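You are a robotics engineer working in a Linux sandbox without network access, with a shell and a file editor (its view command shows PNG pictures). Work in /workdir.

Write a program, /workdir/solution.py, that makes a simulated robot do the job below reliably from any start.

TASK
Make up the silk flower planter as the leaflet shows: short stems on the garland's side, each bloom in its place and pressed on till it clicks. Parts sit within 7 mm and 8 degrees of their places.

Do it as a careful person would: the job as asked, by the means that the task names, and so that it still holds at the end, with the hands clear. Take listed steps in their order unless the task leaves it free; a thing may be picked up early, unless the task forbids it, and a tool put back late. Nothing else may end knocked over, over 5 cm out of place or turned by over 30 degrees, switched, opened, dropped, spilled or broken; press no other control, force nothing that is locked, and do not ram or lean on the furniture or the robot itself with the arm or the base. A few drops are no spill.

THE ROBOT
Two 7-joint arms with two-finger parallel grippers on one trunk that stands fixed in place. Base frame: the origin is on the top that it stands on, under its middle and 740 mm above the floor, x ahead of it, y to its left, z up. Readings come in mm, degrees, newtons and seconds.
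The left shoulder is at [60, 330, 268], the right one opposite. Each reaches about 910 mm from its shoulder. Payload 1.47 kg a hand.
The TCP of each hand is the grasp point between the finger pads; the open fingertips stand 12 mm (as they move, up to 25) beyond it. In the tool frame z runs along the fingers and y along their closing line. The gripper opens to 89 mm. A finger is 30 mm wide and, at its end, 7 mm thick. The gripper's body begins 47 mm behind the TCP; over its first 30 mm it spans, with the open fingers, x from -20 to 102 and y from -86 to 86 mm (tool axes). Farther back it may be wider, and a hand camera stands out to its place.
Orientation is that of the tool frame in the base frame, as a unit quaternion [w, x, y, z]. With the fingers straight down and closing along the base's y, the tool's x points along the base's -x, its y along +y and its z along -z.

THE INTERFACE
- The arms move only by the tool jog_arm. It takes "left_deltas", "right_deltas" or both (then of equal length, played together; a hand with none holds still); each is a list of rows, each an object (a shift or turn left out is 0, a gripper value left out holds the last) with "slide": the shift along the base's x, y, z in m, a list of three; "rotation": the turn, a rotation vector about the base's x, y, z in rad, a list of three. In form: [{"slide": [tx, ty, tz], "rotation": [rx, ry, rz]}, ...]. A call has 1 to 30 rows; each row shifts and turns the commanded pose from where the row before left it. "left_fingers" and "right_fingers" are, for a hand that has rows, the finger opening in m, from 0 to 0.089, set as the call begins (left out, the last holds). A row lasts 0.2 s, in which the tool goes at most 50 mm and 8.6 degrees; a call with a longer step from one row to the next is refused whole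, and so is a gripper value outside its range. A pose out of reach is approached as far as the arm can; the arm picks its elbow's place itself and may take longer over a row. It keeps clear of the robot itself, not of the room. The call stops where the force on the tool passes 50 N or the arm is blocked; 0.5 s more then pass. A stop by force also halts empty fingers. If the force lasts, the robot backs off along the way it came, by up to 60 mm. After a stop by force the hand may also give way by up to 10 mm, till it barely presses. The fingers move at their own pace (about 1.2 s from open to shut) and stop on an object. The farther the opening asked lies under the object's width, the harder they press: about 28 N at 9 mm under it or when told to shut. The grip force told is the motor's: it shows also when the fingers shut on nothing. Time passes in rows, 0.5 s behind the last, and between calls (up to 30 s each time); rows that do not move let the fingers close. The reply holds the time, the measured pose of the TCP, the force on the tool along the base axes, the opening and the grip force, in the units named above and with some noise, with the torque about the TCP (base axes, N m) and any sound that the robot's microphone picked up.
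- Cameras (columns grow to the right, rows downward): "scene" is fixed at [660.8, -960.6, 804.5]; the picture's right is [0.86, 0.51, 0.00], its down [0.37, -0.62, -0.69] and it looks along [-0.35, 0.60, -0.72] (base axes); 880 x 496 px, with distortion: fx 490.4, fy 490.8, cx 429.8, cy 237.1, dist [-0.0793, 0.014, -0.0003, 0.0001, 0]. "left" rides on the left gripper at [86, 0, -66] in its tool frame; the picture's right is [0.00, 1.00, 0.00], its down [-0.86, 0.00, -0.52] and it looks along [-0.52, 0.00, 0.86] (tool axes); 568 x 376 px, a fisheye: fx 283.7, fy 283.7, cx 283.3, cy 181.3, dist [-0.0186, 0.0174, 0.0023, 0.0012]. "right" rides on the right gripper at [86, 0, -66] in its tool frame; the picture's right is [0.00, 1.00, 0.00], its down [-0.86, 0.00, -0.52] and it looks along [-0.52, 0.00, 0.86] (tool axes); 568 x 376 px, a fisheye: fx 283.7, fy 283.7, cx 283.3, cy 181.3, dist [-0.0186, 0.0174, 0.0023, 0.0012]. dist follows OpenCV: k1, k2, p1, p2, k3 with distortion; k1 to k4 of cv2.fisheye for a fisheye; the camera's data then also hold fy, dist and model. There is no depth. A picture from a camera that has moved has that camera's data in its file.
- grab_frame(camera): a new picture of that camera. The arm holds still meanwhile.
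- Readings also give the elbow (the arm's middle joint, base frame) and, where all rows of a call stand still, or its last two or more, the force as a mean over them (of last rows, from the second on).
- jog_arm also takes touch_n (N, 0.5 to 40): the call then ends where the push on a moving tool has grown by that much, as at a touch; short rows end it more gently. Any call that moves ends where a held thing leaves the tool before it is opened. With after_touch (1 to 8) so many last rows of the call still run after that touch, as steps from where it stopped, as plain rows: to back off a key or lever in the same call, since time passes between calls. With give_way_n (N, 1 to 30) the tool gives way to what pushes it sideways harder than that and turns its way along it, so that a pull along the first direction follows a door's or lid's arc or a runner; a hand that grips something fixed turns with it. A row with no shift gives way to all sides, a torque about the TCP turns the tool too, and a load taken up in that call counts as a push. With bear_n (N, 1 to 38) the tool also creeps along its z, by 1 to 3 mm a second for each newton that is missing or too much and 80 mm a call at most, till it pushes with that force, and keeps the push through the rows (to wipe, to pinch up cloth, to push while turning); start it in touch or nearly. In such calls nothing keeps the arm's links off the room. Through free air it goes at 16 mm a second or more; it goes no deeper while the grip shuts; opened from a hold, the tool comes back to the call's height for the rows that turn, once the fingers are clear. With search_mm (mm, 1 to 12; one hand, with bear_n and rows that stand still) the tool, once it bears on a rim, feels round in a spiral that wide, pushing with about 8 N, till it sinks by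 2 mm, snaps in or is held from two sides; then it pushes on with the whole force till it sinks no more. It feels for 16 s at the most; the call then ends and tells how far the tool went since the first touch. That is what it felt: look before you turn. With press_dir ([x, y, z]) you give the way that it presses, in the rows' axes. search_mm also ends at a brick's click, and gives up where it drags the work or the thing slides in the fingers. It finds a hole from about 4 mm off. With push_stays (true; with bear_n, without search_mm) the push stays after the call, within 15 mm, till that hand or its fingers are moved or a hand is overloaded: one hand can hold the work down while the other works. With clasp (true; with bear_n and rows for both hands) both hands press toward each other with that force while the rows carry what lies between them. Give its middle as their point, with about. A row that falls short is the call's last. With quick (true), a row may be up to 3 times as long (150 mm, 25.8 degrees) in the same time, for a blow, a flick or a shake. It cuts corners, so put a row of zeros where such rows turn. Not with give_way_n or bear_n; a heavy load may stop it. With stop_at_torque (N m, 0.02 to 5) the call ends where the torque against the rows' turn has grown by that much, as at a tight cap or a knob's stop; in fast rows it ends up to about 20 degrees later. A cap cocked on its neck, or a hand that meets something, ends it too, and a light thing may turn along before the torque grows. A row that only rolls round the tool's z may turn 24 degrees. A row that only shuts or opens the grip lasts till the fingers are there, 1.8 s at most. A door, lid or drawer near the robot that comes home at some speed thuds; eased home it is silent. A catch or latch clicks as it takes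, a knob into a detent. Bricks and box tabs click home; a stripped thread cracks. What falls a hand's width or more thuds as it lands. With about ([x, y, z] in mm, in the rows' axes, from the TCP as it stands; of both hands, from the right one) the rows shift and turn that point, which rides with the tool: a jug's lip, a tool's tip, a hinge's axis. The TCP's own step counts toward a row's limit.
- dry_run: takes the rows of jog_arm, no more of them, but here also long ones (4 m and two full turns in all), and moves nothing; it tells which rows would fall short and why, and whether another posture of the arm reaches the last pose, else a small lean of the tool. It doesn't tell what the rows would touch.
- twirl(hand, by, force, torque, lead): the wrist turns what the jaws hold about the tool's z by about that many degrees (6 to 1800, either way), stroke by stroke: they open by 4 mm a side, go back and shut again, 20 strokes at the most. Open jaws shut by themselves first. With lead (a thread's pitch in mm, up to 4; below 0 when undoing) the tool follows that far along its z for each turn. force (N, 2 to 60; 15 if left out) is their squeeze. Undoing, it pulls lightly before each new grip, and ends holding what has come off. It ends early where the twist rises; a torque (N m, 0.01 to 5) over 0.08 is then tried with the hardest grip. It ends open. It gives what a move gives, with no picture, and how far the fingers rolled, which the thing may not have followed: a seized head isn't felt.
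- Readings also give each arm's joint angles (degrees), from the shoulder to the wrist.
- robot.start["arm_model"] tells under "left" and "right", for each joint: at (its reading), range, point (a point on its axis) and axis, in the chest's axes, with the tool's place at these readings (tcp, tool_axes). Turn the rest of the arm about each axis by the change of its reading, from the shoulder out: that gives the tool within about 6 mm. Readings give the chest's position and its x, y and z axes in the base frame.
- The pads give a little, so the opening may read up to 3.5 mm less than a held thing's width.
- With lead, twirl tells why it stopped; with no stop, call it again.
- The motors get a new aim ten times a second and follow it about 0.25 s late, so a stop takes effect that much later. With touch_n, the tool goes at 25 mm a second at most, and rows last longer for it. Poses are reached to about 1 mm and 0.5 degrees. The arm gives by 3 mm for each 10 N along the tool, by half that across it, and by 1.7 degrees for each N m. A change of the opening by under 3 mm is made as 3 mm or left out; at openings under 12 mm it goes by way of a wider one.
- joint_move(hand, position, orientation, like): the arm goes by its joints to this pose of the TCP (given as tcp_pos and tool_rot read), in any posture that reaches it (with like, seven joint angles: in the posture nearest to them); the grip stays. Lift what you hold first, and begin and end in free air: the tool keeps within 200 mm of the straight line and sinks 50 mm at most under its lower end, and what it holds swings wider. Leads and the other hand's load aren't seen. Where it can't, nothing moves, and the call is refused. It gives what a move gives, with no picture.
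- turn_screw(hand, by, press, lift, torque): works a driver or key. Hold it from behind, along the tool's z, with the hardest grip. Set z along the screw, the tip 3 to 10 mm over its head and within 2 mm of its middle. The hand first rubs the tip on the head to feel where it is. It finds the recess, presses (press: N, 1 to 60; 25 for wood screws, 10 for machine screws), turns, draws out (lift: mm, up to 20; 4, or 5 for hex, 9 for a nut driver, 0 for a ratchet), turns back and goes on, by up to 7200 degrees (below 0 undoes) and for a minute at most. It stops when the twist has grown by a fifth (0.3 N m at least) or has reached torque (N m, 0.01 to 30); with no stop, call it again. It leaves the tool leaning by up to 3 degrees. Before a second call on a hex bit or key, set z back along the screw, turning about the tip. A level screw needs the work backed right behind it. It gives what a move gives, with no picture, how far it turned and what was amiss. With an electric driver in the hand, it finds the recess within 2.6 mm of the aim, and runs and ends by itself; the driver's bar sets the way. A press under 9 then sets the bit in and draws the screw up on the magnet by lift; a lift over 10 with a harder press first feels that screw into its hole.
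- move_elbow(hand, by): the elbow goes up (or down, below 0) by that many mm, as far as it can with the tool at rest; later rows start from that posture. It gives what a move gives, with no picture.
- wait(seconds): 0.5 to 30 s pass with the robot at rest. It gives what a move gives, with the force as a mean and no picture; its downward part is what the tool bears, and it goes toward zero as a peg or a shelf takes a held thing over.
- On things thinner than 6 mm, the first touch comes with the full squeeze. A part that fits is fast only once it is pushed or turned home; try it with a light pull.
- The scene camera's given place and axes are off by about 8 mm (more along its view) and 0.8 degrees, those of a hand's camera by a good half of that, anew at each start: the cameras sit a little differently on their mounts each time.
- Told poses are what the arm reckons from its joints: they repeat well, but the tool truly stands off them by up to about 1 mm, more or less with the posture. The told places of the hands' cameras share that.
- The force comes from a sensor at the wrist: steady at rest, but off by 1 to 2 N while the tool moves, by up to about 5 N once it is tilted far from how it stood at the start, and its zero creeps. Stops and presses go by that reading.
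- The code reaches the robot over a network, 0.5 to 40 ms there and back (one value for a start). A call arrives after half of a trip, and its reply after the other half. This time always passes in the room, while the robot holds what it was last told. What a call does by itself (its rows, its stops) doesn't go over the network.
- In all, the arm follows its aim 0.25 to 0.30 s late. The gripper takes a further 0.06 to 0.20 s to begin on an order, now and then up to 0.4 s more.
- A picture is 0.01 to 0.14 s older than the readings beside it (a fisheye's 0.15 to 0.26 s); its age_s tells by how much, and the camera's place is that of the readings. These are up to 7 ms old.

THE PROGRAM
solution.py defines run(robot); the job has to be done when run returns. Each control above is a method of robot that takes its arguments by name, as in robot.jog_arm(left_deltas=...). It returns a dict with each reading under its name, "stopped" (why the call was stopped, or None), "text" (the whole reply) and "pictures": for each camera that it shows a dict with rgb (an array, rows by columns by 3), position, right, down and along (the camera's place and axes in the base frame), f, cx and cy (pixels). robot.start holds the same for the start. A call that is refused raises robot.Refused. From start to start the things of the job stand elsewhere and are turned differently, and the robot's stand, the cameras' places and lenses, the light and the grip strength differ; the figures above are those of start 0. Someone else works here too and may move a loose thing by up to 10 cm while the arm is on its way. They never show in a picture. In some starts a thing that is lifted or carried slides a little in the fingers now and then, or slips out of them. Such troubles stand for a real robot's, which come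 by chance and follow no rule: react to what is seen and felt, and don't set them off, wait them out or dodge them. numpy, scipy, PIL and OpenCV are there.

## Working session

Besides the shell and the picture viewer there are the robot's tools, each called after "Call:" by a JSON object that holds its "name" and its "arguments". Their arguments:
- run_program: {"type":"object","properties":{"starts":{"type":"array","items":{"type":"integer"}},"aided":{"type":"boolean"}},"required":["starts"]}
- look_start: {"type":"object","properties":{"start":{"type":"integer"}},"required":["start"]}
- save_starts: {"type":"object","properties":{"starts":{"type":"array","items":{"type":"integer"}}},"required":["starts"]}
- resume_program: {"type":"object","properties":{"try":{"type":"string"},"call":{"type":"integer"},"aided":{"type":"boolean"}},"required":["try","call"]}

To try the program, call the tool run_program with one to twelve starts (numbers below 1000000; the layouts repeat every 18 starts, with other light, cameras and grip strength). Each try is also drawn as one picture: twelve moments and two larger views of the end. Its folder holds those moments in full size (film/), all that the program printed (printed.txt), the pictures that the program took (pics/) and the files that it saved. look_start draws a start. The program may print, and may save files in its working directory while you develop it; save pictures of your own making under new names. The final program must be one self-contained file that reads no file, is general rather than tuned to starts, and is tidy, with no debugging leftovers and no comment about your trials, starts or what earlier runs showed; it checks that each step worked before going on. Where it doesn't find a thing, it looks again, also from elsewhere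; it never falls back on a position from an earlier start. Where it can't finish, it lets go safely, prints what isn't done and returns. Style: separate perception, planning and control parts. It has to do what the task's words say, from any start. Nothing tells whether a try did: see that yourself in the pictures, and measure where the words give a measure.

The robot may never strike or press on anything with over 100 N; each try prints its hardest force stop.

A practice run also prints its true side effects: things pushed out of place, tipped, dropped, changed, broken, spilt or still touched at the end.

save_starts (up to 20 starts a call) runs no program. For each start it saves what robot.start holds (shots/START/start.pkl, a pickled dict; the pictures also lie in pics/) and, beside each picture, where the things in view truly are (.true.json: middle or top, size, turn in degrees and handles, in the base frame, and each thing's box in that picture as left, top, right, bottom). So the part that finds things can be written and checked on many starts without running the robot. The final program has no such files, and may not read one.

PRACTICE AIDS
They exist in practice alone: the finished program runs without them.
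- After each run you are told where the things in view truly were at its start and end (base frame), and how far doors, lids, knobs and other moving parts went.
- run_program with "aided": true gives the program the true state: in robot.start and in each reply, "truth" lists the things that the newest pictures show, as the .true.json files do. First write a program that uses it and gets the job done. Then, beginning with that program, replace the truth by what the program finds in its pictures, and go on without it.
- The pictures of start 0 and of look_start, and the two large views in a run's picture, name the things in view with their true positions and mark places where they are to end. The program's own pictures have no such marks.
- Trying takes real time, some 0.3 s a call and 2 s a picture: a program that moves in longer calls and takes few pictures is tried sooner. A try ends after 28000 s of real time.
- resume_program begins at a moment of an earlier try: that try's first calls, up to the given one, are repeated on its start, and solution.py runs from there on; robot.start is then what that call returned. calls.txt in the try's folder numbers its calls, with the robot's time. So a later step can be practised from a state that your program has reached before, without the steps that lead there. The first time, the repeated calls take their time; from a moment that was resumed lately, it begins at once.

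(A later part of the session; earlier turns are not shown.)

```bash
cd /workdir && cat src/s_job.py
```

```text
SAFE_HEIGHT, SURVEY_HEIGHT = 313.0, 425.0
HEXAGONS = np.vstack([np.zeros(3), heading(np.array([0, 180, 60, 240, 120, 300])),
                      1.73 * heading(np.array([30, 210, 330, 150, 90, 270])), 2 * heading(np.array([0, 180]))])


class Job:
    """The leaflet's steps. One hand works while the other waits; after any trouble the table is looked over anew."""
    MOST_TROUBLES, MOST_MOVES = 14, 60

    def __init__(self, robot):
        self.rig = Rig(robot)
        self.scene = self.hand = self.plan = self.hold = None
        self.surveyed, self.way_back, self.misses = False, [], []
        self.calibrated, self.refined = set(), set()
        self.setbacks = Trouble, robot.Refused, ValueError, LookupError

    # ---- The whole job

    def run(self):
        troubles, in_doubt = 0, True
        for _ in range(self.MOST_MOVES):
            try:
                if in_doubt:
                    self.recover()
                    self.survey()
                    self.put_loads_aside()
                    in_doubt = False
                if self.scene.open_steps():
                    self.advance()
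                else:
                    self.check_result()
                    break
            except self.setbacks as trouble:
                print(f"Trouble: {trouble}.")
                in_doubt, troubles = True, troubles + 1
                if troubles > self.MOST_TROUBLES:
                    break
        self.finish()

    def advance(self):
        """Do the next thing that the leaflet asks for, or prepare it."""
        scene, step = self.scene, self.scene.open_steps()[0]
        if scene.seated and not scene.garland_known:
            return self.find_garland()
        for hole, _ in scene.mounted:
            if hole in scene.unchecked:
                return self.check_stem(hole)
        if scene.seated and not scene.mounted:
            for hand in (other(self.hand), self.hand):
                self.refine_camera(hand)
        hole, plan = self.choose(step)
        plan = self.pick(plan)
        if plan and plan.mounting:
            self.put_home(plan, hole)
        elif plan:
            self.set_down([plan.place])

    def choose(self, step):
        """The hole to work toward, the farthest first, and the transfer to make for it."""
        places = {hole: self.scene.place(hole, kind) for hole, kind in step.items()}
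        shoulder = self.rig.arms[self.nearest_hand()].shoulder
        for hole in sorted(places, key=lambda hole: -norm(places[hole].middle - shoulder)):
            plan = self.planner().next_move(step[hole], places[hole])
            if plan:
                return hole, plan
        if self.scene.unseen():
            raise Trouble("not found: " + ", ".join(self.scene.unseen()))
        raise Trouble(f"no way is found to bring {name(places[hole])} to its place")

    def check_result(self):
        """Look the finished planter over from both ends of its front."""
        self.use(self.nearest_hand())
        middle = self.scene.holder.pose.out((0, 0, 150))
        views = self.inspect(middle, 270, 45, bearing(self.scene.holder.pose.R[:, 1]))
        for key in self.scene.mounted:
            if presence(self.scene.standing(*key), views, self.scene.walls()) < 0:
                raise Trouble(f"{name(self.scene.mounted[key])} is not at hole {key[0]}")

    def finish(self):
        self.surveyed = bool(self.scene and self.scene.crates)
        try:
            self.recover()
            self.put_loads_aside()
            if self.hand:
                self.park(self.hand)
        except self.setbacks as trouble:
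            print(f"The hand stays where it is: {trouble}.")
        steps = self.scene.open_steps() if self.scene else STEPS
        undone = ", ".join(kind for step in steps for kind in step.values())
        print(f"Not done: {undone}." if undone else "The planter is made up.")

    def recover(self):
        """Open fingers that have lost their load, and draw back into free air."""
        rig = self.rig
        for hand, load in rig.held().items():
            if not rig.grips(hand, load.kind):
                rig.loads[hand] = None
                rig.fingers(hand, self.hold.opening)
        while self.way_back:
            rig.feel(self.hand, self.way_back.pop(), 15.0)

    def put_loads_aside(self):
        for hand in self.rig.held():
            self.use(hand)
            self.check_load(self.rig.photo(hand))
            self.set_down(resting_places(self.scene, self.plan.thing, self.rig.arms[hand].shoulder))

    # ---- Arms

    def room(self):
        if self.surveyed:
            return self.scene.room() + [TABLE_TOP]
        return [self.scene.table.wall(), TABLE_TOP, Unexplored(self.scene.table, self.rig.shoulders)]

    def space(self):
        return self.rig.space(self.hand, self.room())

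    def nearest_hand(self):
        table = self.scene.table
        planter = self.scene.crates.get("planter")
        work = planter.middle if planter else table.frame.out([*(table.low + table.high) / 2, 0])
        return min(HANDS, key=lambda hand: norm(self.rig.arms[hand].shoulder - work))

    def planner(self):
        """A planner that counts on the working arm making way for the other."""
        rig, stations = self.rig, {}
        for hand in (self.nearest_hand(), other(self.nearest_hand())):
            rest = rig.solids(other(hand))[:None if hand == self.hand else 1]
            stations[hand] = Space(rig.arms[hand], hand_spheres(50), [], rest), rig.joints(hand)
        return Planner(self.scene, stations, self.misses)

    def park(self, hand):
        table, space = self.scene.table, self.rig.space(hand, self.room())
        middle = table.frame.into(self.rig.arms[self.nearest_hand()].shoulder)[0]
        work = Box(table.frame, (middle - 420, table.low[1] + 140, 0), (middle + 420, table.high[1] - 150, 600))
        self.rig.travel(space, parking(space, self.rig.joints(hand), work))

    def use(self, hand):
        if hand != self.hand:
            self.hand = hand
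            self.park(other(hand))

    # ---- Looking

    def go_to_any(self, space, poses, costs, near=None, through=None):
        """Go to the handiest pose that the arm can get to, in a posture like the one given. False if to none.

        The way there may lead through another space."""
        here = self.rig.joints(space.arm.hand) if near is None else near
        for _ in range(3):
            found = poses and best_posture(space, here, poses, costs)
            if not found:
                break
            try:
                self.rig.travel(through or space, found[1])
                return True
            except NoWay:
                costs = costs + [300 * (norm(pose.p - poses[found[0]].p) < 90) for pose in poses]
        return False

    def look_at(self, target, distance, slant, bearings, near=None, line=np.zeros(3)):
        """Close pictures of a point, one for each yaw and side of it that the hand can get to."""
        views = []
        for yaw, side in bearings:
            poses, costs = viewpoints(target, distance, slant, yaw, side, views, self.scene.room(), line)
            if self.go_to_any(self.space(), poses, costs, near):
                views.append(self.rig.photo(self.hand))
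        return views

    def inspect(self, target, distance, slant, yaw, near=None, line=np.zeros(3)):
        """Close pictures of a point from either side of a yaw."""
        views = self.look_at(target, distance, slant, [(yaw, -1), (yaw, 1)], near, line)
        if not views:
            raise Trouble("no free place is found to look from")
        return views

    def look_round(self, target, distance, yaw):
        return self.look_at(target, distance, 20, [(yaw + turned, 0) for turned in (0, 120, 240)])

    def survey(self):
        """Look the table over from above, with more pictures and with the other hand while something is missing."""
        rig = self.rig
        overview = rig.photo("scene")
        if self.scene is None:
            feet = [Turned(level(shoulder), UP, [(0, 75), (300, 75)]) for shoulder in rig.shoulders]
            self.scene = Scene(find_table(overview), CAMERA_POLE + feet)
        scene = self.scene
        held = list(rig.held().values())
        height = SURVEY_HEIGHT + 70 * len(held)
        self.surveyed, views = False, []
        for hand in HANDS:
            self.rise(hand, height + 15)
        coverage = Coverage(spots_to_survey(overview, scene.table, rig.shoulders), height)
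        near = self.nearest_hand()
        for hand, most in ((near, 9), (other(near), 4), (near, 6), (other(near), 5)):
            self.use(hand)
            views += self.sweep(coverage, most)
            if not self.calibrated:
                views += self.calibrate(find_crate("holder", views, scene.table, least=0.5), views, 330)
            elif hand not in self.calibrated:
                self.compare(views)
            trusted = [rig.cameras[known] for known in self.calibrated]
            scene.take_stock([view for view in views if view.camera in trusted])
            if not scene.unseen(held):
                break
            coverage.wanted += 1
        if {"holder", "planter"} & set(scene.unseen(held)):
            raise Trouble("not found: " + ", ".join(scene.unseen(held)))
        self.surveyed = True

    def rise(self, hand, height):
        """Bring an arm up from among the things that are known, to over whatever else may stand on the table."""
        rig, scene = self.rig, self.scene
        room = (scene.room() if scene.crates else [scene.table.wall()]) + [TABLE_TOP]
        known = rig.space(hand, room).including(rig.joints(hand))
        blind, pose = known.among(self.room()), rig.pose(hand)
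        lack = SAFE_HEIGHT - (pose.out(known.tool_spheres[:, :3])[:, 2] - known.tool_spheres[:, 3]).min()
        if 0 < lack < 60 and follow(known, rig.joints(hand), [pose.shifted(lack * UP)]) is not None:
            rig.glide(hand, pose.shifted(lack * UP))
        here = rig.joints(hand)
        if blind.slack(here, TRAVEL_GAP)[0] < min(known.slack(here, TRAVEL_GAP)[0], 0) - 3:
            poses = [looking(level(pose.p) + shift + height * UP, 0, 25, yaw)
                     for yaw in range(0, 360, 45) for shift in 90 * HEXAGONS[:13]]
            self.go_to_any(blind, poses, np.zeros(len(poses)), through=known)

    def sweep(self, coverage, most):
        rig, hand = self.rig, self.hand
        if not rig.loads[hand]:
            rig.fingers(hand, WIDE_OPEN)
        views = [rig.photo(hand)]
        coverage.add(views[0])
        while len(views) <= most and self.go_to_any(self.space(), *coverage.viewpoints(views[0])):
            views.append(rig.photo(hand))
            coverage.add(views[-1])
        for view in views:
            view.renew()
        return views

    def calibrate(self, holder, views, distance):
        """Learn how the hand's camera sits from pictures of the holder's holes; returns the pictures taken for it."""
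        if holder is None:
            return []
        camera, former = self.rig.cameras[self.hand], self.rig.cameras[self.hand].correction
        close = self.look_round(holder.pose.out((0, 0, SIZES["holder"][2])), distance, bearing(holder.pose.R[:, 1]))
        own = [view for view in views + close if view.camera is camera]
        for reach in (18, 5):
            holder, count = fit_holes(holder, own, [camera], reach)
        if count >= 8 and camera.plausible:
            self.calibrated.add(self.hand)
        else:
            camera.correct(former)
        return close

    def compare(self, views):
        """Learn how the hand's camera sits from its pictures of things that the other camera has placed."""
        camera = self.rig.cameras[self.hand]
        own = [view for view in views if view.camera is camera]
        things = [thing for thing in self.scene.things() if thing.kind != "leaflet"]
        if own and fit_camera(own, things) > 150 and camera.plausible:
            self.calibrated.add(self.hand)
        else:
            camera.correct(np.zeros(6))

    def refine_camera(self, hand):
        """Calibrate from close by, once, if that hand can get there."""
        holder = self.scene.holder
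        in_reach = norm(level(holder.middle - self.rig.arms[hand].shoulder)) < 820
        if hand not in self.refined and holder.lean < 3 and in_reach:
            self.use(hand)
            self.scene.confirm(self.calibrate(holder, self.scene.views, 210), holder.middle)
            self.refined.add(hand)

    def find_garland(self):
        self.use(self.nearest_hand())
        planter, views = self.scene.crates["planter"], []
        shoulder = self.rig.arms[self.hand].shoulder
        for side, along in itertools.product((1, -1), (0, 1)):
            inward = planter.pose.R[:, 1] * np.sign(planter.pose.R[:, 1] @ (planter.middle - shoulder)) * side
            views += self.look_at(planter.middle - 38 * inward, 210, 52, [(bearing(inward), along)])
            self.scene.confirm(views[-1:], planter.middle)
            self.scene.turn_to_garland(views)
            if self.scene.garland_known:
                return
        raise Trouble("the garland is not seen on either side")

    # ---- Picking

    def pick(self, plan):
        """Look closely at the thing, plan anew, and take it up. Returns the plan that is followed, if one is left."""
        rig, scene, hand = self.rig, self.scene, plan.hand
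        self.refine_camera(hand)
        self.use(hand)
        if hand not in self.calibrated:
            self.compare(self.look_round(plan.thing.middle, 300, yaw_of(plan.pick.goal)))
        thing = self.study(plan.thing, plan.pick)
        plan = self.planner().transfer(hand, thing, plan.place, plan.mounting)
        if plan is None:
            return None
        self.plan, self.hold, visit = plan, plan.hold, plan.pick
        self.misses.append(visit.goal)
        rig.fingers(hand, self.hold.opening)
        rig.travel(self.space(), visit.posture)
        view = rig.photo(hand)
        scene.confirm([view], thing.middle)
        if thing.kind == "holder" and pushed_along(thing, view):
            raise Trouble("the holder has been moved along itself")
        self.way_back = [visit.aside]
        self.grip(visit.goal, thing)
        rig.loads[hand] = thing.placed(rig.pose(hand).inverse())
        scene.remove(thing)
        self.way_back = [visit.aloft, visit.above]
        self.withdraw()
        if not rig.grips(hand, thing.kind):
            raise Trouble(f"{name(thing)} did not come along")
        self.misses.pop()
        return plan

    def study(self, thing, visit):
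        """The thing as it shows from the side on which it is to be taken and, if it lies askew, from others."""
        scene, is_stem = self.scene, thing.kind in STEM_LENGTH
        slant = 20 if thing.kind == "holder" else 28 if is_stem and thing.lean > 45 else 55
        line = thing.axis if is_stem else np.zeros(3)
        views = self.inspect(thing.middle, 200, slant, yaw_of(visit.goal), visit.posture, line)
        if thing.kind == "holder" and thing.lean > 3:
            sides = [(bearing(thing.pose.R[:, 0]) + side, 0) for side in (90, -90)]
            views += self.look_at(thing.middle, 230, 45, sides)
        scene.confirm(views, thing.middle)
        thing = scene.restudy(thing, views if len(views) > 1 else views + scene.views)
        if thing.kind in BLOOMS and 20 < thing.lean < 160:
            thing = scene.restudy(thing, views + self.inspect(thing.middle, 200, 55, bearing(thing.axis)))
        return thing

    def grip(self, goal, thing):
        rig, hand = self.rig, self.hand
        short = rig.feel(hand, goal, 5.0, creep=8)
        if short > 3.5 or rig.pose(hand).gap(goal)[0] > 4.5:
            raise Trouble(f"the fingers came to a stop {short:.0f} mm short of {name(thing)}")
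        if rig.state["stopped"]:
            rig.shift(hand, 1.5 * UP)
        width = rig.fingers(hand, self.hold.squeeze)
        if not rig.grips(hand, thing.kind):
            rig.fingers(hand, self.hold.opening)
            raise Trouble(f"the fingers closed to {width:.0f} mm on {name(thing)}")

    def withdraw(self):
        while self.way_back:
            self.rig.glide(self.hand, self.way_back.pop(), touch=12.0)

    # ---- Putting

    def put_home(self, plan, hole):
        """Mount the load. One that doesn't go home is set down at once, to be taken afresh."""
        try:
            if plan.thing.kind == "holder":
                self.seat_holder(plan)
            elif plan.thing.is_stem:
                self.plant_stem(plan, hole)
            else:
                self.press_bloom(plan, hole)
        except Misfit:
            self.recover()
            self.put_loads_aside()
            raise

    def check_load(self, view):
        """Take in how the load lies in the fingers now."""
        rig, hand = self.rig, self.hand
        if not rig.grips(hand, rig.loads[hand].kind):
            raise Trouble(f"{name(rig.loads[hand])} is no longer in the hand")
        rig.loads[hand] = study_load(rig.loads[hand], view) or rig.loads[hand]
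        self.hold = replace(self.hold, load=rig.loads[hand])

    def approach(self, places, planned=None):
        """Carry the load to just above the first of the places that the arm can reach; returns that and the visit.

        A visit that was planned will do if no better one is found and the load lies as it was meant to."""
        rig, hand = self.rig, self.hand
        for place in places:
            space = self.space()
            visit = best_visit(space, rig.joints(hand), put_visits(self.scene.room(), self.hold, place), picking=False)
            if visit is None and planned and self.aim(planned, place).gap(planned.goal)[0] < 3:
                visit = planned
            if visit:
                rig.travel(space, visit.posture)
                self.way_back = [visit.aloft]
                rig.glide(hand, visit.above)
                return place, visit
        raise Misfit(f"{name(rig.loads[hand])} can't be brought to its place as it is held")

    def bring(self, places, planned=None):
        """Approach a place and check the load and the things round it. Returns the place, the visit and the picture."""
        place, visit = self.approach(places, planned)
        view = self.rig.photo(self.hand)
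        self.check_load(view)
        self.scene.confirm([view], place.middle)
        return place, visit, view

    def aim(self, visit, place):
        """The tool pose, like the visit's, at which the load as it lies now is let go at the place."""
        held = self.rig.loads[self.hand].placed(visit.goal)
        goal = held.motion_to(drop_point(self.hold, place)) * visit.goal
        distance, angle = goal.gap(visit.goal)
        if distance > 14 or angle > 10:
            raise Misfit(f"{name(place)} has shifted in the hand")
        return goal

    def let_go(self, visit):
        rig, hand = self.rig, self.hand
        rig.fingers(hand, self.hold.opening)
        rig.loads[hand] = None
        self.way_back = [rig.pose(hand).shifted(visit.aside.p - visit.goal.p)]
        self.withdraw()

    def probe(self, goal, depth, spacing, touch):
        """Lower the load past a rim that lies so far above the goal. Where it meets the rim, try beside; where it
        catches just below, push a little harder.

        Returns the goal as far aside as it went in."""
        rig, hand = self.rig, self.hand
        for offset in spacing * HEXAGONS @ turn(UP, yaw_of(goal)).T:
            aim = goal.shifted(offset)
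            rig.glide(hand, aim.shifted((depth + 4) * UP))
            short = rig.feel(hand, aim.shifted((depth - 7) * UP), touch, creep=11)
            if 2.5 <= short < 5:
                short = rig.feel(hand, aim.shifted((depth - 7) * UP), 2 * touch, creep=5)
            if short < 2.5:
                return aim
            rig.shift(hand, (aim.p[2] + depth + 4 - rig.pose(hand).p[2]) * UP)
        raise Misfit(f"{name(rig.loads[hand])} does not go in")

    def sink(self, goal, touch, leeway):
        """Lower the load to the goal or till it bears, which must be within the leeway."""
        short = self.rig.feel(self.hand, goal, touch, creep=8)
        if short > leeway:
            raise Misfit(f"{name(self.rig.loads[self.hand])} sticks {short:.0f} mm above its place")

    def seat_holder(self, plan):
        scene, planter = self.scene, self.scene.crates["planter"]
        views = self.inspect(planter.middle + 26 * UP, 250, 25, yaw_of(plan.put.goal), near=plan.put.posture)
        scene.confirm(views, planter.middle)
        self.check_load(views[-1])
        scene.add(fit_rim(planter, views))
        place, visit, _ = self.bring([scene.place(None, "holder")], plan.put)
        self.sink(self.enter_planter(self.aim(visit, place), drop_point(self.hold, place)), 8.0, 12.0)
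        scene.add(planter_round(self.rig.held()[self.hand]))
        scene.add(scene.place(None, "holder"))
        self.let_go(visit)

    def enter_planter(self, goal, holder):
        """Dip a corner of the holder in, bring it up against the end wall and then the side wall, and level it.

        Returns the goal as far aside as the walls turned out to be."""
        rig, hand = self.rig, self.hand
        space = rig.space(hand, self.room(), hand_spheres(rig.opening(hand)))
        entry = best_entry(space, rig.joints(hand), goal, holder)
        leans, offset, stroke = entry.leans(), entry.first_offset(), entry.STANDOFF + entry.PLAY + 2.5
        rig.glide(hand, entry.pose(leans[0], offset + (entry.DIP + 6) * UP))
        self.sink(entry.pose(leans[0], offset), 4.0, 2.5)
        for wall, lean, then in zip((entry.end, entry.side), leans, leans[1:]):
            short = rig.feel(hand, entry.pose(lean, offset + stroke * wall), 4.0, creep=stroke)
            offset = offset + (stroke - short + entry.DIP * (lean @ UP) @ wall - entry.PLAY) * wall
            rig.glide(hand, entry.pose(then, offset))
        return goal.shifted(level(offset))

    def plant_stem(self, plan, hole):
        scene, kind = self.scene, plan.thing.kind
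        top = scene.holder.pose.out(HOLES[hole])
        views = self.inspect(top, 200, 28, yaw_of(plan.put.goal), near=plan.put.posture)
        scene.confirm(views, top)
        self.check_load(views[-1])
        scene.restudy_holder(views)
        place, visit, _ = self.bring([scene.place(hole, kind)], plan.put)
        goal, depth = self.aim(visit, place), sunk(drop_point(self.hold, place))
        scene.unchecked.add(hole)
        self.sink(self.probe(goal, depth, 3.5, 3.5), 4.0, max(depth - 14, 3))
        scene.mount(hole, place)
        self.let_go(visit)

    def check_stem(self, hole):
        """See whether a stem has sunk to the bottom of its hole."""
        place = self.scene.place(hole, stem_for(hole))
        views = self.inspect(place.at(place.length - 45), 190, 60, yaw_of(self.rig.pose(self.hand)))
        self.scene.check_hole(hole, views)

    def press_bloom(self, plan, hole):
        rig, scene, hand, kind = self.rig, self.scene, self.hand, plan.thing.kind
        tip = scene.standing(hole, stem_for(hole)).tip
        views = self.inspect(tip - 15 * UP, 170, 58, yaw_of(plan.put.goal), near=plan.put.posture)
        scene.confirm(views, tip)
        self.check_load(views[-1])
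        scene.restudy_stem(hole, views)
        _, visit, view = self.bring([scene.place(hole, kind)], plan.put)
        scene.restudy_stem(hole, views + [view.bare()] * 3)
        place = scene.place(hole, kind)
        idle = rig.force(hand)
        self.press(self.probe(self.aim(visit, place), sunk(place), 2.5, 3.0), idle)
        scene.mount(hole, place)
        self.let_go(visit)

    def press(self, goal, idle):
        """Push the bloom straight down, bit by bit, till it clicks; then take the push off."""
        rig, hand = self.rig, self.hand
        start = asked = rig.pose(hand).p
        try:
            while not rig.heard("snap"):
                here = rig.pose(hand).p
                if norm(rig.force(hand) - idle) > 42 or here[2] < goal.p[2] - 9:
                    raise Misfit(f"{name(rig.loads[hand])} does not click")
                step = 0.7 * level(start - here) - 1.2 * UP
                rig.shift(hand, step)
                asked = asked + step
        finally:
            if not rig.state["stopped"]:
                rig.shift(hand, rig.pose(hand).p - asked)

    def set_down(self, places):
        """Put the load on the table, in a way that suits how it lies in the fingers or else how it was taken.

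        One that meets the table early, as it lies askew, is pressed level."""
        try:
            place, visit, _ = self.bring(places)
            goal = self.aim(visit, place)
        except Misfit:
            self.withdraw()
            self.hold = self.plan.hold
            place, visit = self.approach(places)
            goal = visit.goal
        if self.rig.feel(self.hand, goal.shifted(-UP), 3.5, creep=8) > 8:
            self.rig.feel(self.hand, goal.shifted(-UP), 8.0, creep=8)
        self.scene.add(place)
        self.let_go(visit)


def yaw_of(tool):
    """The way that the hand's camera faces, seen from above."""
    return bearing(tool.R[:, 1]) - 90


def run(robot):
    Job(robot).run()
```

Call:
{"name": "run_program", "arguments": {"starts": [108,109,110,111,112,113,114,115,116,117,118,119], "aided": false}}

```text
start 108: the program ran to its end; ended at 3347 s after 1609 calls; force stops 0; side effects: none; picture: runs/047_start108/film.png
truly, at the start (base frame, mm): garland planter middle [323.0, -425.0, 26.0], turned -132.0 degrees; stem holder middle [441.0, -217.0, 31.0], turned 149.0 degrees; short stem middle [164.0, -197.0, 12.0], turned -41.0 degrees; long stem middle [217.0, 60.0, 11.0], turned -24.0 degrees; short stem middle [182.0, -128.0, 66.0], turned -45.0 degrees; long stem middle [61.0, -202.0, 11.0], turned -40.0 degrees; short stem middle [269.0, -274.0, 12.0], turned -155.0 degrees; long stem middle [311.0, -34.0, 11.0], turned -87.0 degrees; silk bloom middle [551.0, -592.0, 20.0], turned -121.0 degrees; silk bloom middle [494.0, -547.0, 20.0], turned 102.0 degrees; silk bloom middle [702.0, -412.0, 20.0], turned -176.0 degrees; silk bloom middle [631.0, -378.0, 20.0], turned -142.0 degrees; silk bloom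 middle [531.0, -377.0, 30.0], turned -38.0 degrees; silk bloom middle [663.0, -575.0, 20.0], turned -35.0 degrees; planter leaflet middle [550.0, -11.0, 133.0], turned -45.0 degrees; stem block middle [202.0, -103.0, 18.0], turned -45.0 degrees
truly, at the end (base frame, mm): garland planter middle [324.0, -425.0, 26.0], turned -132.0 degrees; stem holder middle [323.0, -425.0, 39.0], turned 48.0 degrees; short stem middle [326.0, -403.0, 87.0], turned -74.0 degrees; long stem middle [317.0, -449.0, 115.0], turned 142.0 degrees; short stem middle [380.0, -341.0, 87.0], turned -99.0 degrees; long stem middle [261.0, -517.0, 115.0], turned -157.0 degrees; short stem middle [270.0, -465.0, 87.0], turned -71.0 degrees; long stem middle [374.0, -388.0, 115.0], turned 165.0 degrees; silk bloom middle [470.0, -593.0, 20.0], turned -38.0 degrees; silk bloom middle [381.0, -389.0, 215.0], turned 155.0 degrees; silk bloom middle [325.0, -399.0, 160.0], turned -176.0 degrees; silk bloom middle [320.0, -451.0, 215.0], turned 151.0 degrees; silk bloom middle [381.0, -337.0, 160.0], turned -52.0 degrees; silk bloom middle [267.0, -517.0, 215.0], turned 63.0 degrees
Trouble: the fingers closed to 0 mm on the long stem.
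Trouble: the yellow bloom did not come along.
Trouble: the right arm was stopped on its way: stopped (right hand): the held thing left the tool; the commanded pose is now the measured one.
Trouble: the right arm was stopped on its way: stopped (right hand): the held thing left the tool; the commanded pose is now the measured one.
Not done: yellow.

start 109: the program ran to its end; ended at 881 s after 611 calls; force stops 0; side effects: none; picture: runs/047_start109/film.png
truly, at the start (base frame, mm): garland planter middle [322.0, -246.0, 26.0], turned -46.0 degrees; stem holder middle [411.0, -211.0, 31.0], turned -45.0 degrees; short stem middle [396.0, -51.0, 12.0], turned 151.0 degrees; long stem middle [311.0, -36.0, 11.0], turned 70.0 degrees; short stem middle [147.0, -93.0, 66.0], turned -45.0 degrees; long stem middle [138.0, -214.0, 11.0], turned -75.0 degrees; short stem middle [231.0, 16.0, 12.0], turned 129.0 degrees; long stem middle [296.0, 173.0, 14.0], turned -173.0 degrees; silk bloom middle [332.0, -389.0, 20.0], turned -20.0 degrees; silk bloom middle [621.0, -345.0, 20.0], turned -51.0 degrees; silk bloom middle [627.0, -542.0, 20.0], turned 14.0 degrees; silk bloom middle [497.0, -399.0, 30.0], turned -70.0 degrees; silk bloom middle [290.0, -327.0, 20.0], turned -129.0 degrees; silk bloom middle [441.0, -503.0, 20.0], turned -175.0 degrees; planter leaflet middle [549.0, 12.0, 133.0], turned -47.0 degrees; bloom board middle [545.0, -449.0, 12.0], turned -44.0 degrees
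truly, at the end (base frame, mm): garland planter middle [324.0, -247.0, 26.0], turned -46.0 degrees; stem holder middle [324.0, -248.0, 39.0], turned -46.0 degrees; short stem middle [356.0, -300.0, 87.0], turned 103.0 degrees; long stem middle [404.0, -312.0, 115.0], turned -172.0 degrees; short stem middle [243.0, -186.0, 87.0], turned -23.0 degrees; long stem middle [291.0, -196.0, 115.0], turned -113.0 degrees; short stem middle [299.0, -239.0, 87.0], turned 79.0 degrees; long stem middle [350.0, -248.0, 115.0], turned 98.0 degrees; silk bloom middle [357.0, -304.0, 160.0], turned -93.0 degrees; silk bloom middle [409.0, -311.0, 215.0], turned -109.0 degrees; silk bloom middle [298.0, -244.0, 160.0], turned -8.0 degrees; silk bloom middle [350.0, -252.0, 215.0], turned -88.0 degrees; silk bloom middle [239.0, -184.0, 160.0], turned 127.0 degrees; silk bloom middle [295.0, -192.0, 215.0], turned -137.0 degrees
The planter is made up.

start 110: the program ran to its end; ended at 1003 s after 675 calls; force stops 0; side effects: none; picture: runs/047_start110/film.png
truly, at the start (base frame, mm): garland planter middle [325.0, -326.0, 26.0], turned -128.0 degrees; stem holder middle [426.0, -141.0, 31.0], turned 141.0 degrees; short stem middle [297.0, 9.0, 12.0], turned 7.0 degrees; long stem middle [183.0, -39.0, 94.0], turned -45.0 degrees; short stem middle [105.0, -199.0, 12.0], turned 105.0 degrees; long stem middle [287.0, -103.0, 8.0], turned -150.0 degrees; short stem middle [119.0, 38.0, 12.0], turned 101.0 degrees; long stem middle [199.0, -258.0, 11.0], turned 44.0 degrees; silk bloom middle [757.0, -438.0, 20.0], turned 102.0 degrees; silk bloom middle [492.0, -349.0, 20.0], turned 169.0 degrees; silk bloom middle [549.0, -590.0, 20.0],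 turned 58.0 degrees; silk bloom middle [631.0, -369.0, 20.0], turned 58.0 degrees; silk bloom middle [375.0, -433.0, 20.0], turned 174.0 degrees; silk bloom middle [601.0, -470.0, 30.0], turned -27.0 degrees; planter leaflet middle [612.0, -86.0, 133.0], turned -48.0 degrees; stem block middle [202.0, -103.0, 18.0], turned -45.0 degrees
truly, at the end (base frame, mm): garland planter middle [326.0, -326.0, 26.0], turned -128.0 degrees; stem holder middle [324.0, -327.0, 39.0], turned 52.0 degrees; short stem middle [325.0, -304.0, 87.0], turned -73.0 degrees; long stem middle [320.0, -356.0, 115.0], turned -147.0 degrees; short stem middle [375.0, -239.0, 87.0], turned -94.0 degrees; long stem middle [269.0, -422.0, 115.0], turned -137.0 degrees; short stem middle [276.0, -369.0, 87.0], turned -48.0 degrees; long stem middle [371.0, -285.0, 115.0], turned 165.0 degrees; silk bloom middle [274.0, -364.0, 160.0], turned 12.0 degrees; silk bloom middle [375.0, -286.0, 215.0], turned 169.0 degrees; silk bloom middle [323.0, -298.0, 160.0], turned 156.0 degrees; silk bloom middle [324.0, -353.0, 215.0], turned -31.0 degrees; silk bloom middle [375.0, -234.0, 160.0], turned -73.0 degrees; silk bloom middle [272.0, -419.0, 215.0], turned -139.0 degrees
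The planter is made up.

start 111: the program ran to its end; ended at 934 s after 642 calls; force stops 0; side effects: none; picture: runs/047_start111/film.png
truly, at the start (base frame, mm): garland planter middle [352.0, 277.0, 26.0], turned -136.0 degrees; stem holder middle [417.0, 191.0, 31.0], turned -135.0 degrees; short stem middle [723.0, 430.0, 12.0], turned -51.0 degrees; long stem middle [734.0, 297.0, 8.0], turned -93.0 degrees; short stem middle [577.0, 343.0, 12.0], turned -163.0 degrees; long stem middle [381.0, 486.0, 11.0], turned -19.0 degrees; short stem middle [447.0, 540.0, 12.0], turned 22.0 degrees; long stem middle [259.0, 384.0, 11.0], turned 8.0 degrees; silk bloom middle [169.0, 182.0, 20.0], turned -69.0 degrees; silk bloom middle [272.0, -26.0, 20.0], turned 175.0 degrees; silk bloom middle [301.0, 65.0, 20.0], turned -59.0 degrees; silk bloom middle [42.0, 109.0, 20.0], turned -81.0 degrees; silk bloom middle [462.0, 115.0, 20.0], turned 135.0 degrees; silk bloom middle [183.0, -90.0, 20.0], turned 159.0 degrees; planter leaflet middle [598.0, 35.0, 133.0], turned -137.0 degrees; stem block middle [534.0, 435.0, 18.0], turned -135.0 degrees
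truly, at the end (base frame, mm): garland planter middle [353.0, 277.0, 26.0], turned -136.0 degrees; stem holder middle [352.0, 277.0, 39.0], turned -136.0 degrees; short stem middle [355.0, 300.0, 87.0], turned -95.0 degrees; long stem middle [287.0, 198.0, 115.0], turned 84.0 degrees; short stem middle [297.0, 241.0, 87.0], turned -68.0 degrees; long stem middle [344.0, 254.0, 115.0], turned 141.0 degrees; short stem middle [418.0, 358.0, 87.0], turned -62.0 degrees; long stem middle [405.0, 309.0, 115.0], turned -179.0 degrees; silk bloom middle [296.0, 245.0, 160.0], turned 112.0 degrees; silk bloom middle [412.0, 309.0, 215.0], turned -126.0 degrees; silk bloom middle [355.0, 306.0, 160.0], turned 72.0 degrees; silk bloom middle [347.0, 251.0, 215.0], turned -72.0 degrees; silk bloom middle [415.0, 362.0, 160.0], turned 180.0 degrees; silk bloom middle [287.0, 193.0, 215.0], turned -157.0 degrees
The planter is made up.

start 112: the program ran to its end; ended at 1124 s after 740 calls; force stops 0; side effects: none; picture: runs/047_start112/film.png
truly, at the start (base frame, mm): garland planter middle [351.0, 265.0, 26.0], turned -133.0 degrees; stem holder middle [422.0, 156.0, 31.0], turned 32.0 degrees; short stem middle [205.0, 343.0, 12.0], turned 63.0 degrees; long stem middle [711.0, 435.0, 11.0], turned -148.0 degrees; short stem middle [606.0, 312.0, 12.0], turned -37.0 degrees; long stem middle [339.0, 489.0, 11.0], turned 54.0 degrees; short stem middle [487.0, 526.0, 12.0], turned 54.0 degrees; long stem middle [784.0, 345.0, 8.0], turned 50.0 degrees; silk bloom middle [169.0, 12.0, 30.0], turned 16.0 degrees; silk bloom middle [175.0, 181.0, 20.0], turned 167.0 degrees; silk bloom middle [238.0, -38.0, 20.0], turned -88.0 degrees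; silk bloom middle [90.0, -46.0, 20.0], turned -105.0 degrees; silk bloom middle [297.0, 24.0, 20.0], turned 6.0 degrees; silk bloom middle [102.0, 141.0, 20.0], turned 69.0 degrees; planter leaflet middle [543.0, 13.0, 133.0], turned -134.0 degrees; stem block middle [534.0, 435.0, 18.0], turned -135.0 degrees
truly, at the end (base frame, mm): garland planter middle [351.0, 265.0, 26.0], turned -133.0 degrees; stem holder middle [350.0, 264.0, 39.0], turned 46.0 degrees; short stem middle [294.0, 225.0, 87.0], turned -108.0 degrees; long stem middle [346.0, 242.0, 115.0], turned 124.0 degrees; short stem middle [410.0, 347.0, 87.0], turned -103.0 degrees; long stem middle [402.0, 298.0, 115.0], turned 173.0 degrees; short stem middle [354.0, 285.0, 87.0], turned -79.0 degrees; long stem middle [292.0, 175.0, 115.0], turned -33.0 degrees; silk bloom middle [410.0, 353.0, 160.0], turned 149.0 degrees; silk bloom middle [408.0, 296.0, 215.0], turned -109.0 degrees; silk bloom middle [353.0, 290.0, 160.0], turned 108.0 degrees; silk bloom middle [352.0, 239.0, 215.0], turned -162.0 degrees; silk bloom middle [298.0, 230.0, 160.0], turned 89.0 degrees; silk bloom middle [289.0, 177.0, 215.0], turned 83.0 degrees
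Trouble: the long stem is no longer in the hand.
Trouble: the left arm was stopped: stopped in row 2 (left hand): the held thing left the tool; the commanded pose is now the measured one.
The planter is made up.

start 113: the program ran to its end; ended at 1030 s after 669 calls; force stops 0; side effects: none; picture: runs/047_start113/film.png
truly, at the start (base frame, mm): garland planter middle [339.0, 269.0, 26.0], turned -135.0 degrees; stem holder middle [496.0, 221.0, 31.0], turned -142.0 degrees; short stem middle [365.0, 587.0, 12.0], turned -12.0 degrees; long stem middle [630.0, 420.0, 11.0], turned 49.0 degrees; short stem middle [620.0, 348.0, 12.0], turned 14.0 degrees; long stem middle [262.0, 378.0, 11.0], turned -135.0 degrees; short stem middle [411.0, 448.0, 12.0], turned -71.0 degrees; long stem middle [510.0, 365.0, 94.0], turned -135.0 degrees; silk bloom middle [194.0, -70.0, 20.0], turned 178.0 degrees; silk bloom middle [242.0, 68.0, 20.0], turned -71.0 degrees; silk bloom middle [378.0, 104.0, 20.0], turned -48.0 degrees; silk bloom middle [183.0, 359.0, 20.0], turned -97.0 degrees; silk bloom middle [81.0, -43.0, 20.0], turned -62.0 degrees; silk bloom middle [82.0, 137.0, 17.0], turned -149.0 degrees; planter leaflet middle [638.0, 58.0, 133.0], turned -125.0 degrees; stem block middle [534.0, 435.0, 18.0], turned -135.0 degrees
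truly, at the end (base frame, mm): garland planter middle [341.0, 268.0, 26.0], turned -135.0 degrees; stem holder middle [341.0, 268.0, 39.0], turned -135.0 degrees; short stem middle [401.0, 350.0, 87.0], turned -126.0 degrees; long stem middle [333.0, 244.0, 115.0], turned 148.0 degrees; short stem middle [344.0, 291.0, 87.0], turned -81.0 degrees; long stem middle [272.0, 182.0, 114.0], turned 177.0 degrees; short stem middle [286.0, 230.0, 87.0], turned -78.0 degrees; long stem middle [399.0, 296.0, 114.0], turned -70.0 degrees; silk bloom middle [285.0, 235.0, 160.0], turned -109.0 degrees; silk bloom middle [400.0, 300.0, 215.0], turned -16.0 degrees; silk bloom middle [343.0, 297.0, 160.0], turned 89.0 degrees; silk bloom middle [337.0, 241.0, 215.0], turned -118.0 degrees; silk bloom middle [403.0, 353.0, 160.0], turned 67.0 degrees; silk bloom middle [275.0, 180.0, 215.0], turned -164.0 degrees
The planter is made up.

start 114: the program ran to its end; ended at 950 s after 641 calls; force stops 0; side effects: none; picture: runs/047_start114/film.png
truly, at the start (base frame, mm): garland planter middle [380.0, -290.0, 26.0], turned -45.0 degrees; stem holder middle [445.0, -233.0, 31.0], turned -43.0 degrees; short stem middle [92.0, -223.0, 12.0], turned -27.0 degrees; long stem middle [384.0, -37.0, 11.0], turned -50.0 degrees; short stem middle [206.0, -352.0, 12.0], turned 162.0 degrees; long stem middle [570.0, -189.0, 8.0], turned 82.0 degrees; short stem middle [335.0, -422.0, 12.0], turned -121.0 degrees; long stem middle [334.0, 68.0, 11.0], turned 32.0 degrees; silk bloom middle [724.0, -484.0, 20.0], turned 125.0 degrees; silk bloom middle [561.0, -383.0, 30.0], turned 163.0 degrees; silk bloom middle [652.0, -577.0, 20.0], turned -100.0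 degrees; silk bloom middle [447.0, -512.0, 20.0], turned -30.0 degrees; silk bloom middle [499.0, -564.0, 20.0], turned 171.0 degrees; silk bloom middle [567.0, -627.0, 20.0], turned -72.0 degrees; planter leaflet middle [666.0, -73.0, 133.0], turned -38.0 degrees; bloom board middle [569.0, -470.0, 12.0], turned -45.0 degrees
truly, at the end (base frame, mm): garland planter middle [379.0, -291.0, 26.0], turned -45.0 degrees; stem holder middle [380.0, -291.0, 39.0], turned -45.0 degrees; short stem middle [353.0, -283.0, 87.0], turned 101.0 degrees; long stem middle [342.0, -237.0, 115.0], turned -151.0 degrees; short stem middle [290.0, -227.0, 87.0], turned 177.0 degrees; long stem middle [402.0, -292.0, 115.0], turned 149.0 degrees; short stem middle [414.0, -342.0, 87.0], turned 73.0 degrees; long stem middle [462.0, -353.0, 115.0], turned 178.0 degrees; silk bloom middle [294.0, -227.0, 160.0], turned 28.0 degrees; silk bloom middle [346.0, -235.0, 215.0], turned 133.0 degrees; silk bloom middle [354.0, -287.0, 160.0], turned -130.0 degrees; silk bloom middle [406.0, -295.0, 215.0], turned -17.0 degrees; silk bloom middle [413.0, -347.0, 160.0], turned 67.0 degrees; silk bloom middle [468.0, -351.0, 215.0], turned -140.0 degrees
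The planter is made up.

start 115: the program ran to its end; ended at 1066 s after 694 calls; force stops 0; side effects: none; picture: runs/047_start115/film.png
truly, at the start (base frame, mm): garland planter middle [339.0, 269.0, 26.0], turned -135.0 degrees; stem holder middle [381.0, 45.0, 31.0], turned -132.0 degrees; short stem middle [393.0, 519.0, 12.0], turned -85.0 degrees; long stem middle [466.0, 232.0, 11.0], turned 43.0 degrees; short stem middle [676.0, 281.0, 12.0], turned -69.0 degrees; long stem middle [404.0, 197.0, 11.0], turned 51.0 degrees; short stem middle [293.0, 370.0, 12.0], turned -146.0 degrees; long stem middle [472.0, 569.0, 11.0], turned 59.0 degrees; silk bloom middle [80.0, 158.0, 20.0], turned 125.0 degrees; silk bloom middle [211.0, 128.0, 30.0], turned -156.0 degrees; silk bloom middle [45.0, 86.0, 20.0], turned -74.0 degrees; silk bloom middle [164.0, 223.0, 20.0], turned -49.0 degrees; silk bloom middle [247.0, 287.0, 20.0], turned 76.0 degrees; silk bloom middle [148.0, -79.0, 20.0], turned -141.0 degrees; planter leaflet middle [634.0, 45.0, 133.0], turned -141.0 degrees; stem block middle [534.0, 435.0, 18.0], turned -135.0 degrees
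truly, at the end (base frame, mm): garland planter middle [338.0, 269.0, 26.0], turned -135.0 degrees; stem holder middle [337.0, 269.0, 39.0], turned -135.0 degrees; short stem middle [398.0, 351.0, 87.0], turned -105.0 degrees; long stem middle [269.0, 186.0, 115.0], turned 149.0 degrees; short stem middle [338.0, 291.0, 87.0], turned -120.0 degrees; long stem middle [333.0, 248.0, 115.0], turned 91.0 degrees; short stem middle [285.0, 235.0, 87.0], turned -11.0 degrees; long stem middle [390.0, 303.0, 115.0], turned -178.0 degrees; silk bloom middle [280.0, 236.0, 160.0], turned -90.0 degrees; silk bloom middle [273.0, 184.0, 215.0], turned -96.0 degrees; silk bloom middle [340.0, 295.0, 160.0], turned 59.0 degrees; silk bloom middle [333.0, 243.0, 215.0], turned 76.0 degrees; silk bloom middle [399.0, 355.0, 160.0], turned 90.0 degrees; silk bloom middle [397.0, 304.0, 215.0], turned -74.0 degrees
Trouble: the left arm was stopped: stopped in row 2 (left hand): the held thing left the tool; the commanded pose is now the measured one.
The planter is made up.

start 116: the program ran to its end; ended at 1008 s after 685 calls; force stops 0; side effects: none; picture: runs/047_start116/film.png
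truly, at the start (base frame, mm): garland planter middle [368.0, -297.0, 26.0], turned -45.0 degrees; stem holder middle [448.0, -250.0, 31.0], turned 135.0 degrees; short stem middle [289.0, 4.0, 12.0], turned 16.0 degrees; long stem middle [195.0, 83.0, 11.0], turned -1.0 degrees; short stem middle [360.0, -75.0, 12.0], turned -45.0 degrees; long stem middle [248.0, -349.0, 8.0], turned -72.0 degrees; short stem middle [106.0, -223.0, 12.0], turned -63.0 degrees; long stem middle [518.0, -173.0, 11.0], turned -23.0 degrees; silk bloom middle [549.0, -602.0, 20.0], turned 162.0 degrees; silk bloom middle [491.0, -437.0, 30.0], turned 139.0 degrees; silk bloom middle [623.0, -530.0, 30.0], turned -148.0 degrees; silk bloom middle [327.0, -402.0, 17.0], turned 56.0 degrees; silk bloom middle [652.0, -392.0, 20.0], turned 142.0 degrees; silk bloom middle [619.0, -289.0, 20.0], turned -30.0 degrees; planter leaflet middle [573.0, 0.0, 133.0], turned -46.0 degrees; bloom board middle [580.0, -476.0, 12.0], turned -47.0 degrees
truly, at the end (base frame, mm): garland planter middle [368.0, -297.0, 26.0], turned -45.0 degrees; stem holder middle [367.0, -297.0, 39.0], turned 135.0 degrees; short stem middle [401.0, -348.0, 87.0], turned 79.0 degrees; long stem middle [450.0, -360.0, 115.0], turned 178.0 degrees; short stem middle [342.0, -288.0, 87.0], turned 82.0 degrees; long stem middle [330.0, -243.0, 115.0], turned -149.0 degrees; short stem middle [284.0, -237.0, 87.0], turned -53.0 degrees; long stem middle [392.0, -302.0, 115.0], turned -120.0 degrees; silk bloom middle [282.0, -233.0, 160.0], turned 23.0 degrees; silk bloom middle [333.0, -241.0, 215.0], turned -159.0 degrees; silk bloom middle [342.0, -293.0, 160.0], turned 33.0 degrees; silk bloom middle [396.0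, -296.0, 215.0], turned 7.0 degrees; silk bloom middle [398.0, -353.0, 160.0], turned -95.0 degrees; silk bloom middle [457.0, -361.0, 215.0], turned -149.0 degrees
Trouble: the fingers came to a stop 8 mm short of the holder.
The planter is made up.

start 117: the program ran to its end; ended at 957 s after 637 calls; force stops 0; side effects: none; picture: runs/047_start117/film.png
truly, at the start (base frame, mm): garland planter middle [278.0, -348.0, 26.0], turned 68.0 degrees; stem holder middle [475.0, -244.0, 31.0], turned -43.0 degrees; short stem middle [115.0, -69.0, 66.0], turned -43.0 degrees; long stem middle [133.0, 89.0, 11.0], turned 4.0 degrees; short stem middle [141.0, -208.0, 12.0], turned -65.0 degrees; long stem middle [298.0, 39.0, 8.0], turned -117.0 degrees; short stem middle [205.0, -154.0, 66.0], turned -43.0 degrees; long stem middle [342.0, 20.0, 11.0], turned -144.0 degrees; silk bloom middle [636.0, -368.0, 20.0], turned 147.0 degrees; silk bloom middle [393.0, -444.0, 20.0], turned -118.0 degrees; silk bloom middle [513.0, -463.0, 30.0], turned -88.0 degrees; silk bloom middle [509.0, -594.0, 20.0], turned 7.0 degrees; silk bloom middle [697.0, -493.0, 20.0], turned -160.0 degrees; silk bloom middle [670.0, -584.0, 20.0], turned -106.0 degrees; planter leaflet middle [622.0, -35.0, 133.0], turned -49.0 degrees; bloom board middle [582.0, -502.0, 12.0], turned -50.0 degrees
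truly, at the end (base frame, mm): garland planter middle [278.0, -348.0, 26.0], turned 68.0 degrees; stem holder middle [279.0, -348.0, 39.0], turned -112.0 degrees; short stem middle [283.0, -377.0, 87.0], turned -130.0 degrees; long stem middle [298.0, -245.0, 115.0], turned -166.0 degrees; short stem middle [253.0, -447.0, 87.0], turned 106.0 degrees; long stem middle [238.0, -403.0, 115.0], turned -143.0 degrees; short stem middle [317.0, -300.0, 87.0], turned -104.0 degrees; long stem middle [268.0, -325.0, 115.0], turned -133.0 degrees; silk bloom middle [254.0, -451.0, 160.0], turned 154.0 degrees; silk bloom middle [244.0, -401.0, 215.0], turned -93.0 degrees; silk bloom middle [288.0, -375.0, 160.0], turned -99.0 degrees; silk bloom middle [271.0, -322.0, 215.0], turned 22.0 degrees; silk bloom middle [320.0, -296.0, 160.0], turned 102.0 degrees; silk bloom middle [302.0, -244.0, 215.0], turned 156.0 degrees
The planter is made up.

start 118: the program ran to its end; ended at 918 s after 613 calls; force stops 0; side effects: none; picture: runs/047_start118/film.png
truly, at the start (base frame, mm): garland planter middle [339.0, 269.0, 26.0], turned -135.0 degrees; stem holder middle [417.0, 191.0, 31.0], turned -135.0 degrees; short stem middle [316.0, 448.0, 12.0], turned 91.0 degrees; long stem middle [597.0, 453.0, 94.0], turned -135.0 degrees; short stem middle [705.0, 389.0, 9.0], turned -16.0 degrees; long stem middle [539.0, 329.0, 8.0], turned -84.0 degrees; short stem middle [481.0, 593.0, 12.0], turned -94.0 degrees; long stem middle [441.0, 108.0, 11.0], turned 19.0 degrees; silk bloom middle [184.0, 59.0, 30.0], turned -7.0 degrees; silk bloom middle [330.0, 35.0, 20.0], turned -175.0 degrees; silk bloom middle [88.0, 163.0, 20.0], turned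 173.0 degrees; silk bloom middle [262.0, 334.0, 20.0], turned -32.0 degrees; silk bloom middle [239.0, -16.0, 20.0], turned 128.0 degrees; silk bloom middle [97.0, 1.0, 30.0], turned 150.0 degrees; planter leaflet middle [643.0, 68.0, 133.0], turned -134.0 degrees; stem block middle [534.0, 435.0, 18.0], turned -135.0 degrees
truly, at the end (base frame, mm): garland planter middle [338.0, 270.0, 26.0], turned -135.0 degrees; stem holder middle [339.0, 271.0, 39.0], turned -135.0 degrees; short stem middle [401.0, 351.0, 87.0], turned -102.0 degrees; long stem middle [336.0, 247.0, 115.0], turned 56.0 degrees; short stem middle [340.0, 293.0, 87.0], turned -118.0 degrees; long stem middle [270.0, 189.0, 114.0], turned 153.0 degrees; short stem middle [285.0, 234.0, 87.0], turned -59.0 degrees; long stem middle [389.0, 306.0, 114.0], turned 164.0 degrees; silk bloom middle [402.0, 356.0, 160.0], turned 145.0 degrees; silk bloom middle [393.0, 306.0, 215.0], turned 163.0 degrees; silk bloom middle [342.0, 297.0, 160.0], turned -15.0 degrees; silk bloom middle [332.0, 242.0, 215.0], turned -143.0 degrees; silk bloom middle [282.0, 238.0, 160.0], turned -67.0 degrees; silk bloom middle [272.0, 188.0, 215.0], turned 155.0 degrees
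The planter is made up.

start 119: the program ran to its end; ended at 1331 s after 847 calls; force stops 0; side effects: none; picture: runs/047_start119/film.png
truly, at the start (base frame, mm): garland planter middle [393.0, -293.0, 26.0], turned -46.0 degrees; stem holder middle [451.0, -214.0, 31.0], turned -41.0 degrees; short stem middle [91.0, -205.0, 12.0], turned -75.0 degrees; long stem middle [187.0, 34.0, 11.0], turned -173.0 degrees; short stem middle [384.0, -32.0, 12.0], turned 54.0 degrees; long stem middle [234.0, -313.0, 11.0], turned -28.0 degrees; short stem middle [226.0, -172.0, 66.0], turned -45.0 degrees; long stem middle [253.0, -43.0, 11.0], turned 126.0 degrees; silk bloom middle [579.0, -624.0, 20.0], turned 15.0 degrees; silk bloom middle [580.0, -380.0, 20.0], turned 94.0 degrees; silk bloom middle [390.0, -465.0, 20.0], turned 87.0 degrees; silk bloom middle [292.0, -403.0, 20.0], turned 168.0 degrees; silk bloom middle [677.0, -412.0, 20.0], turned 81.0 degrees; silk bloom middle [648.0, -544.0, 20.0], turned -123.0 degrees; planter leaflet middle [605.0, -36.0, 133.0], turned -45.0 degrees; bloom board middle [569.0, -470.0, 12.0], turned -45.0 degrees
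truly, at the end (base frame, mm): garland planter middle [391.0, -290.0, 26.0], turned -46.0 degrees; stem holder middle [391.0, -290.0, 39.0], turned -46.0 degrees; short stem middle [309.0, -227.0, 87.0], turned -37.0 degrees; long stem middle [360.0, -239.0, 114.0], turned -90.0 degrees; short stem middle [425.0, -343.0, 87.0], turned 63.0 degrees; long stem middle [471.0, -354.0, 115.0], turned 178.0 degrees; short stem middle [362.0, -283.0, 87.0], turned 142.0 degrees; long stem middle [415.0, -298.0, 115.0], turned -112.0 degrees; silk bloom middle [304.0, -224.0, 160.0], turned -89.0 degrees; silk bloom middle [478.0, -353.0, 215.0], turned 64.0 degrees; silk bloom middle [365.0, -286.0, 160.0], turned -27.0 degrees; silk bloom middle [417.0, -294.0, 215.0], turned -122.0 degrees; silk bloom middle [423.0, -347.0, 160.0], turned -157.0 degrees; silk bloom middle [361.0, -236.0, 215.0], turned 8.0 degrees
Trouble: the fingers came to a stop 9 mm short of the holder.
Trouble: the holder sticks 21 mm above its place.
Trouble: the fingers came to a stop 5 mm short of the short stem.
The planter is made up.
```

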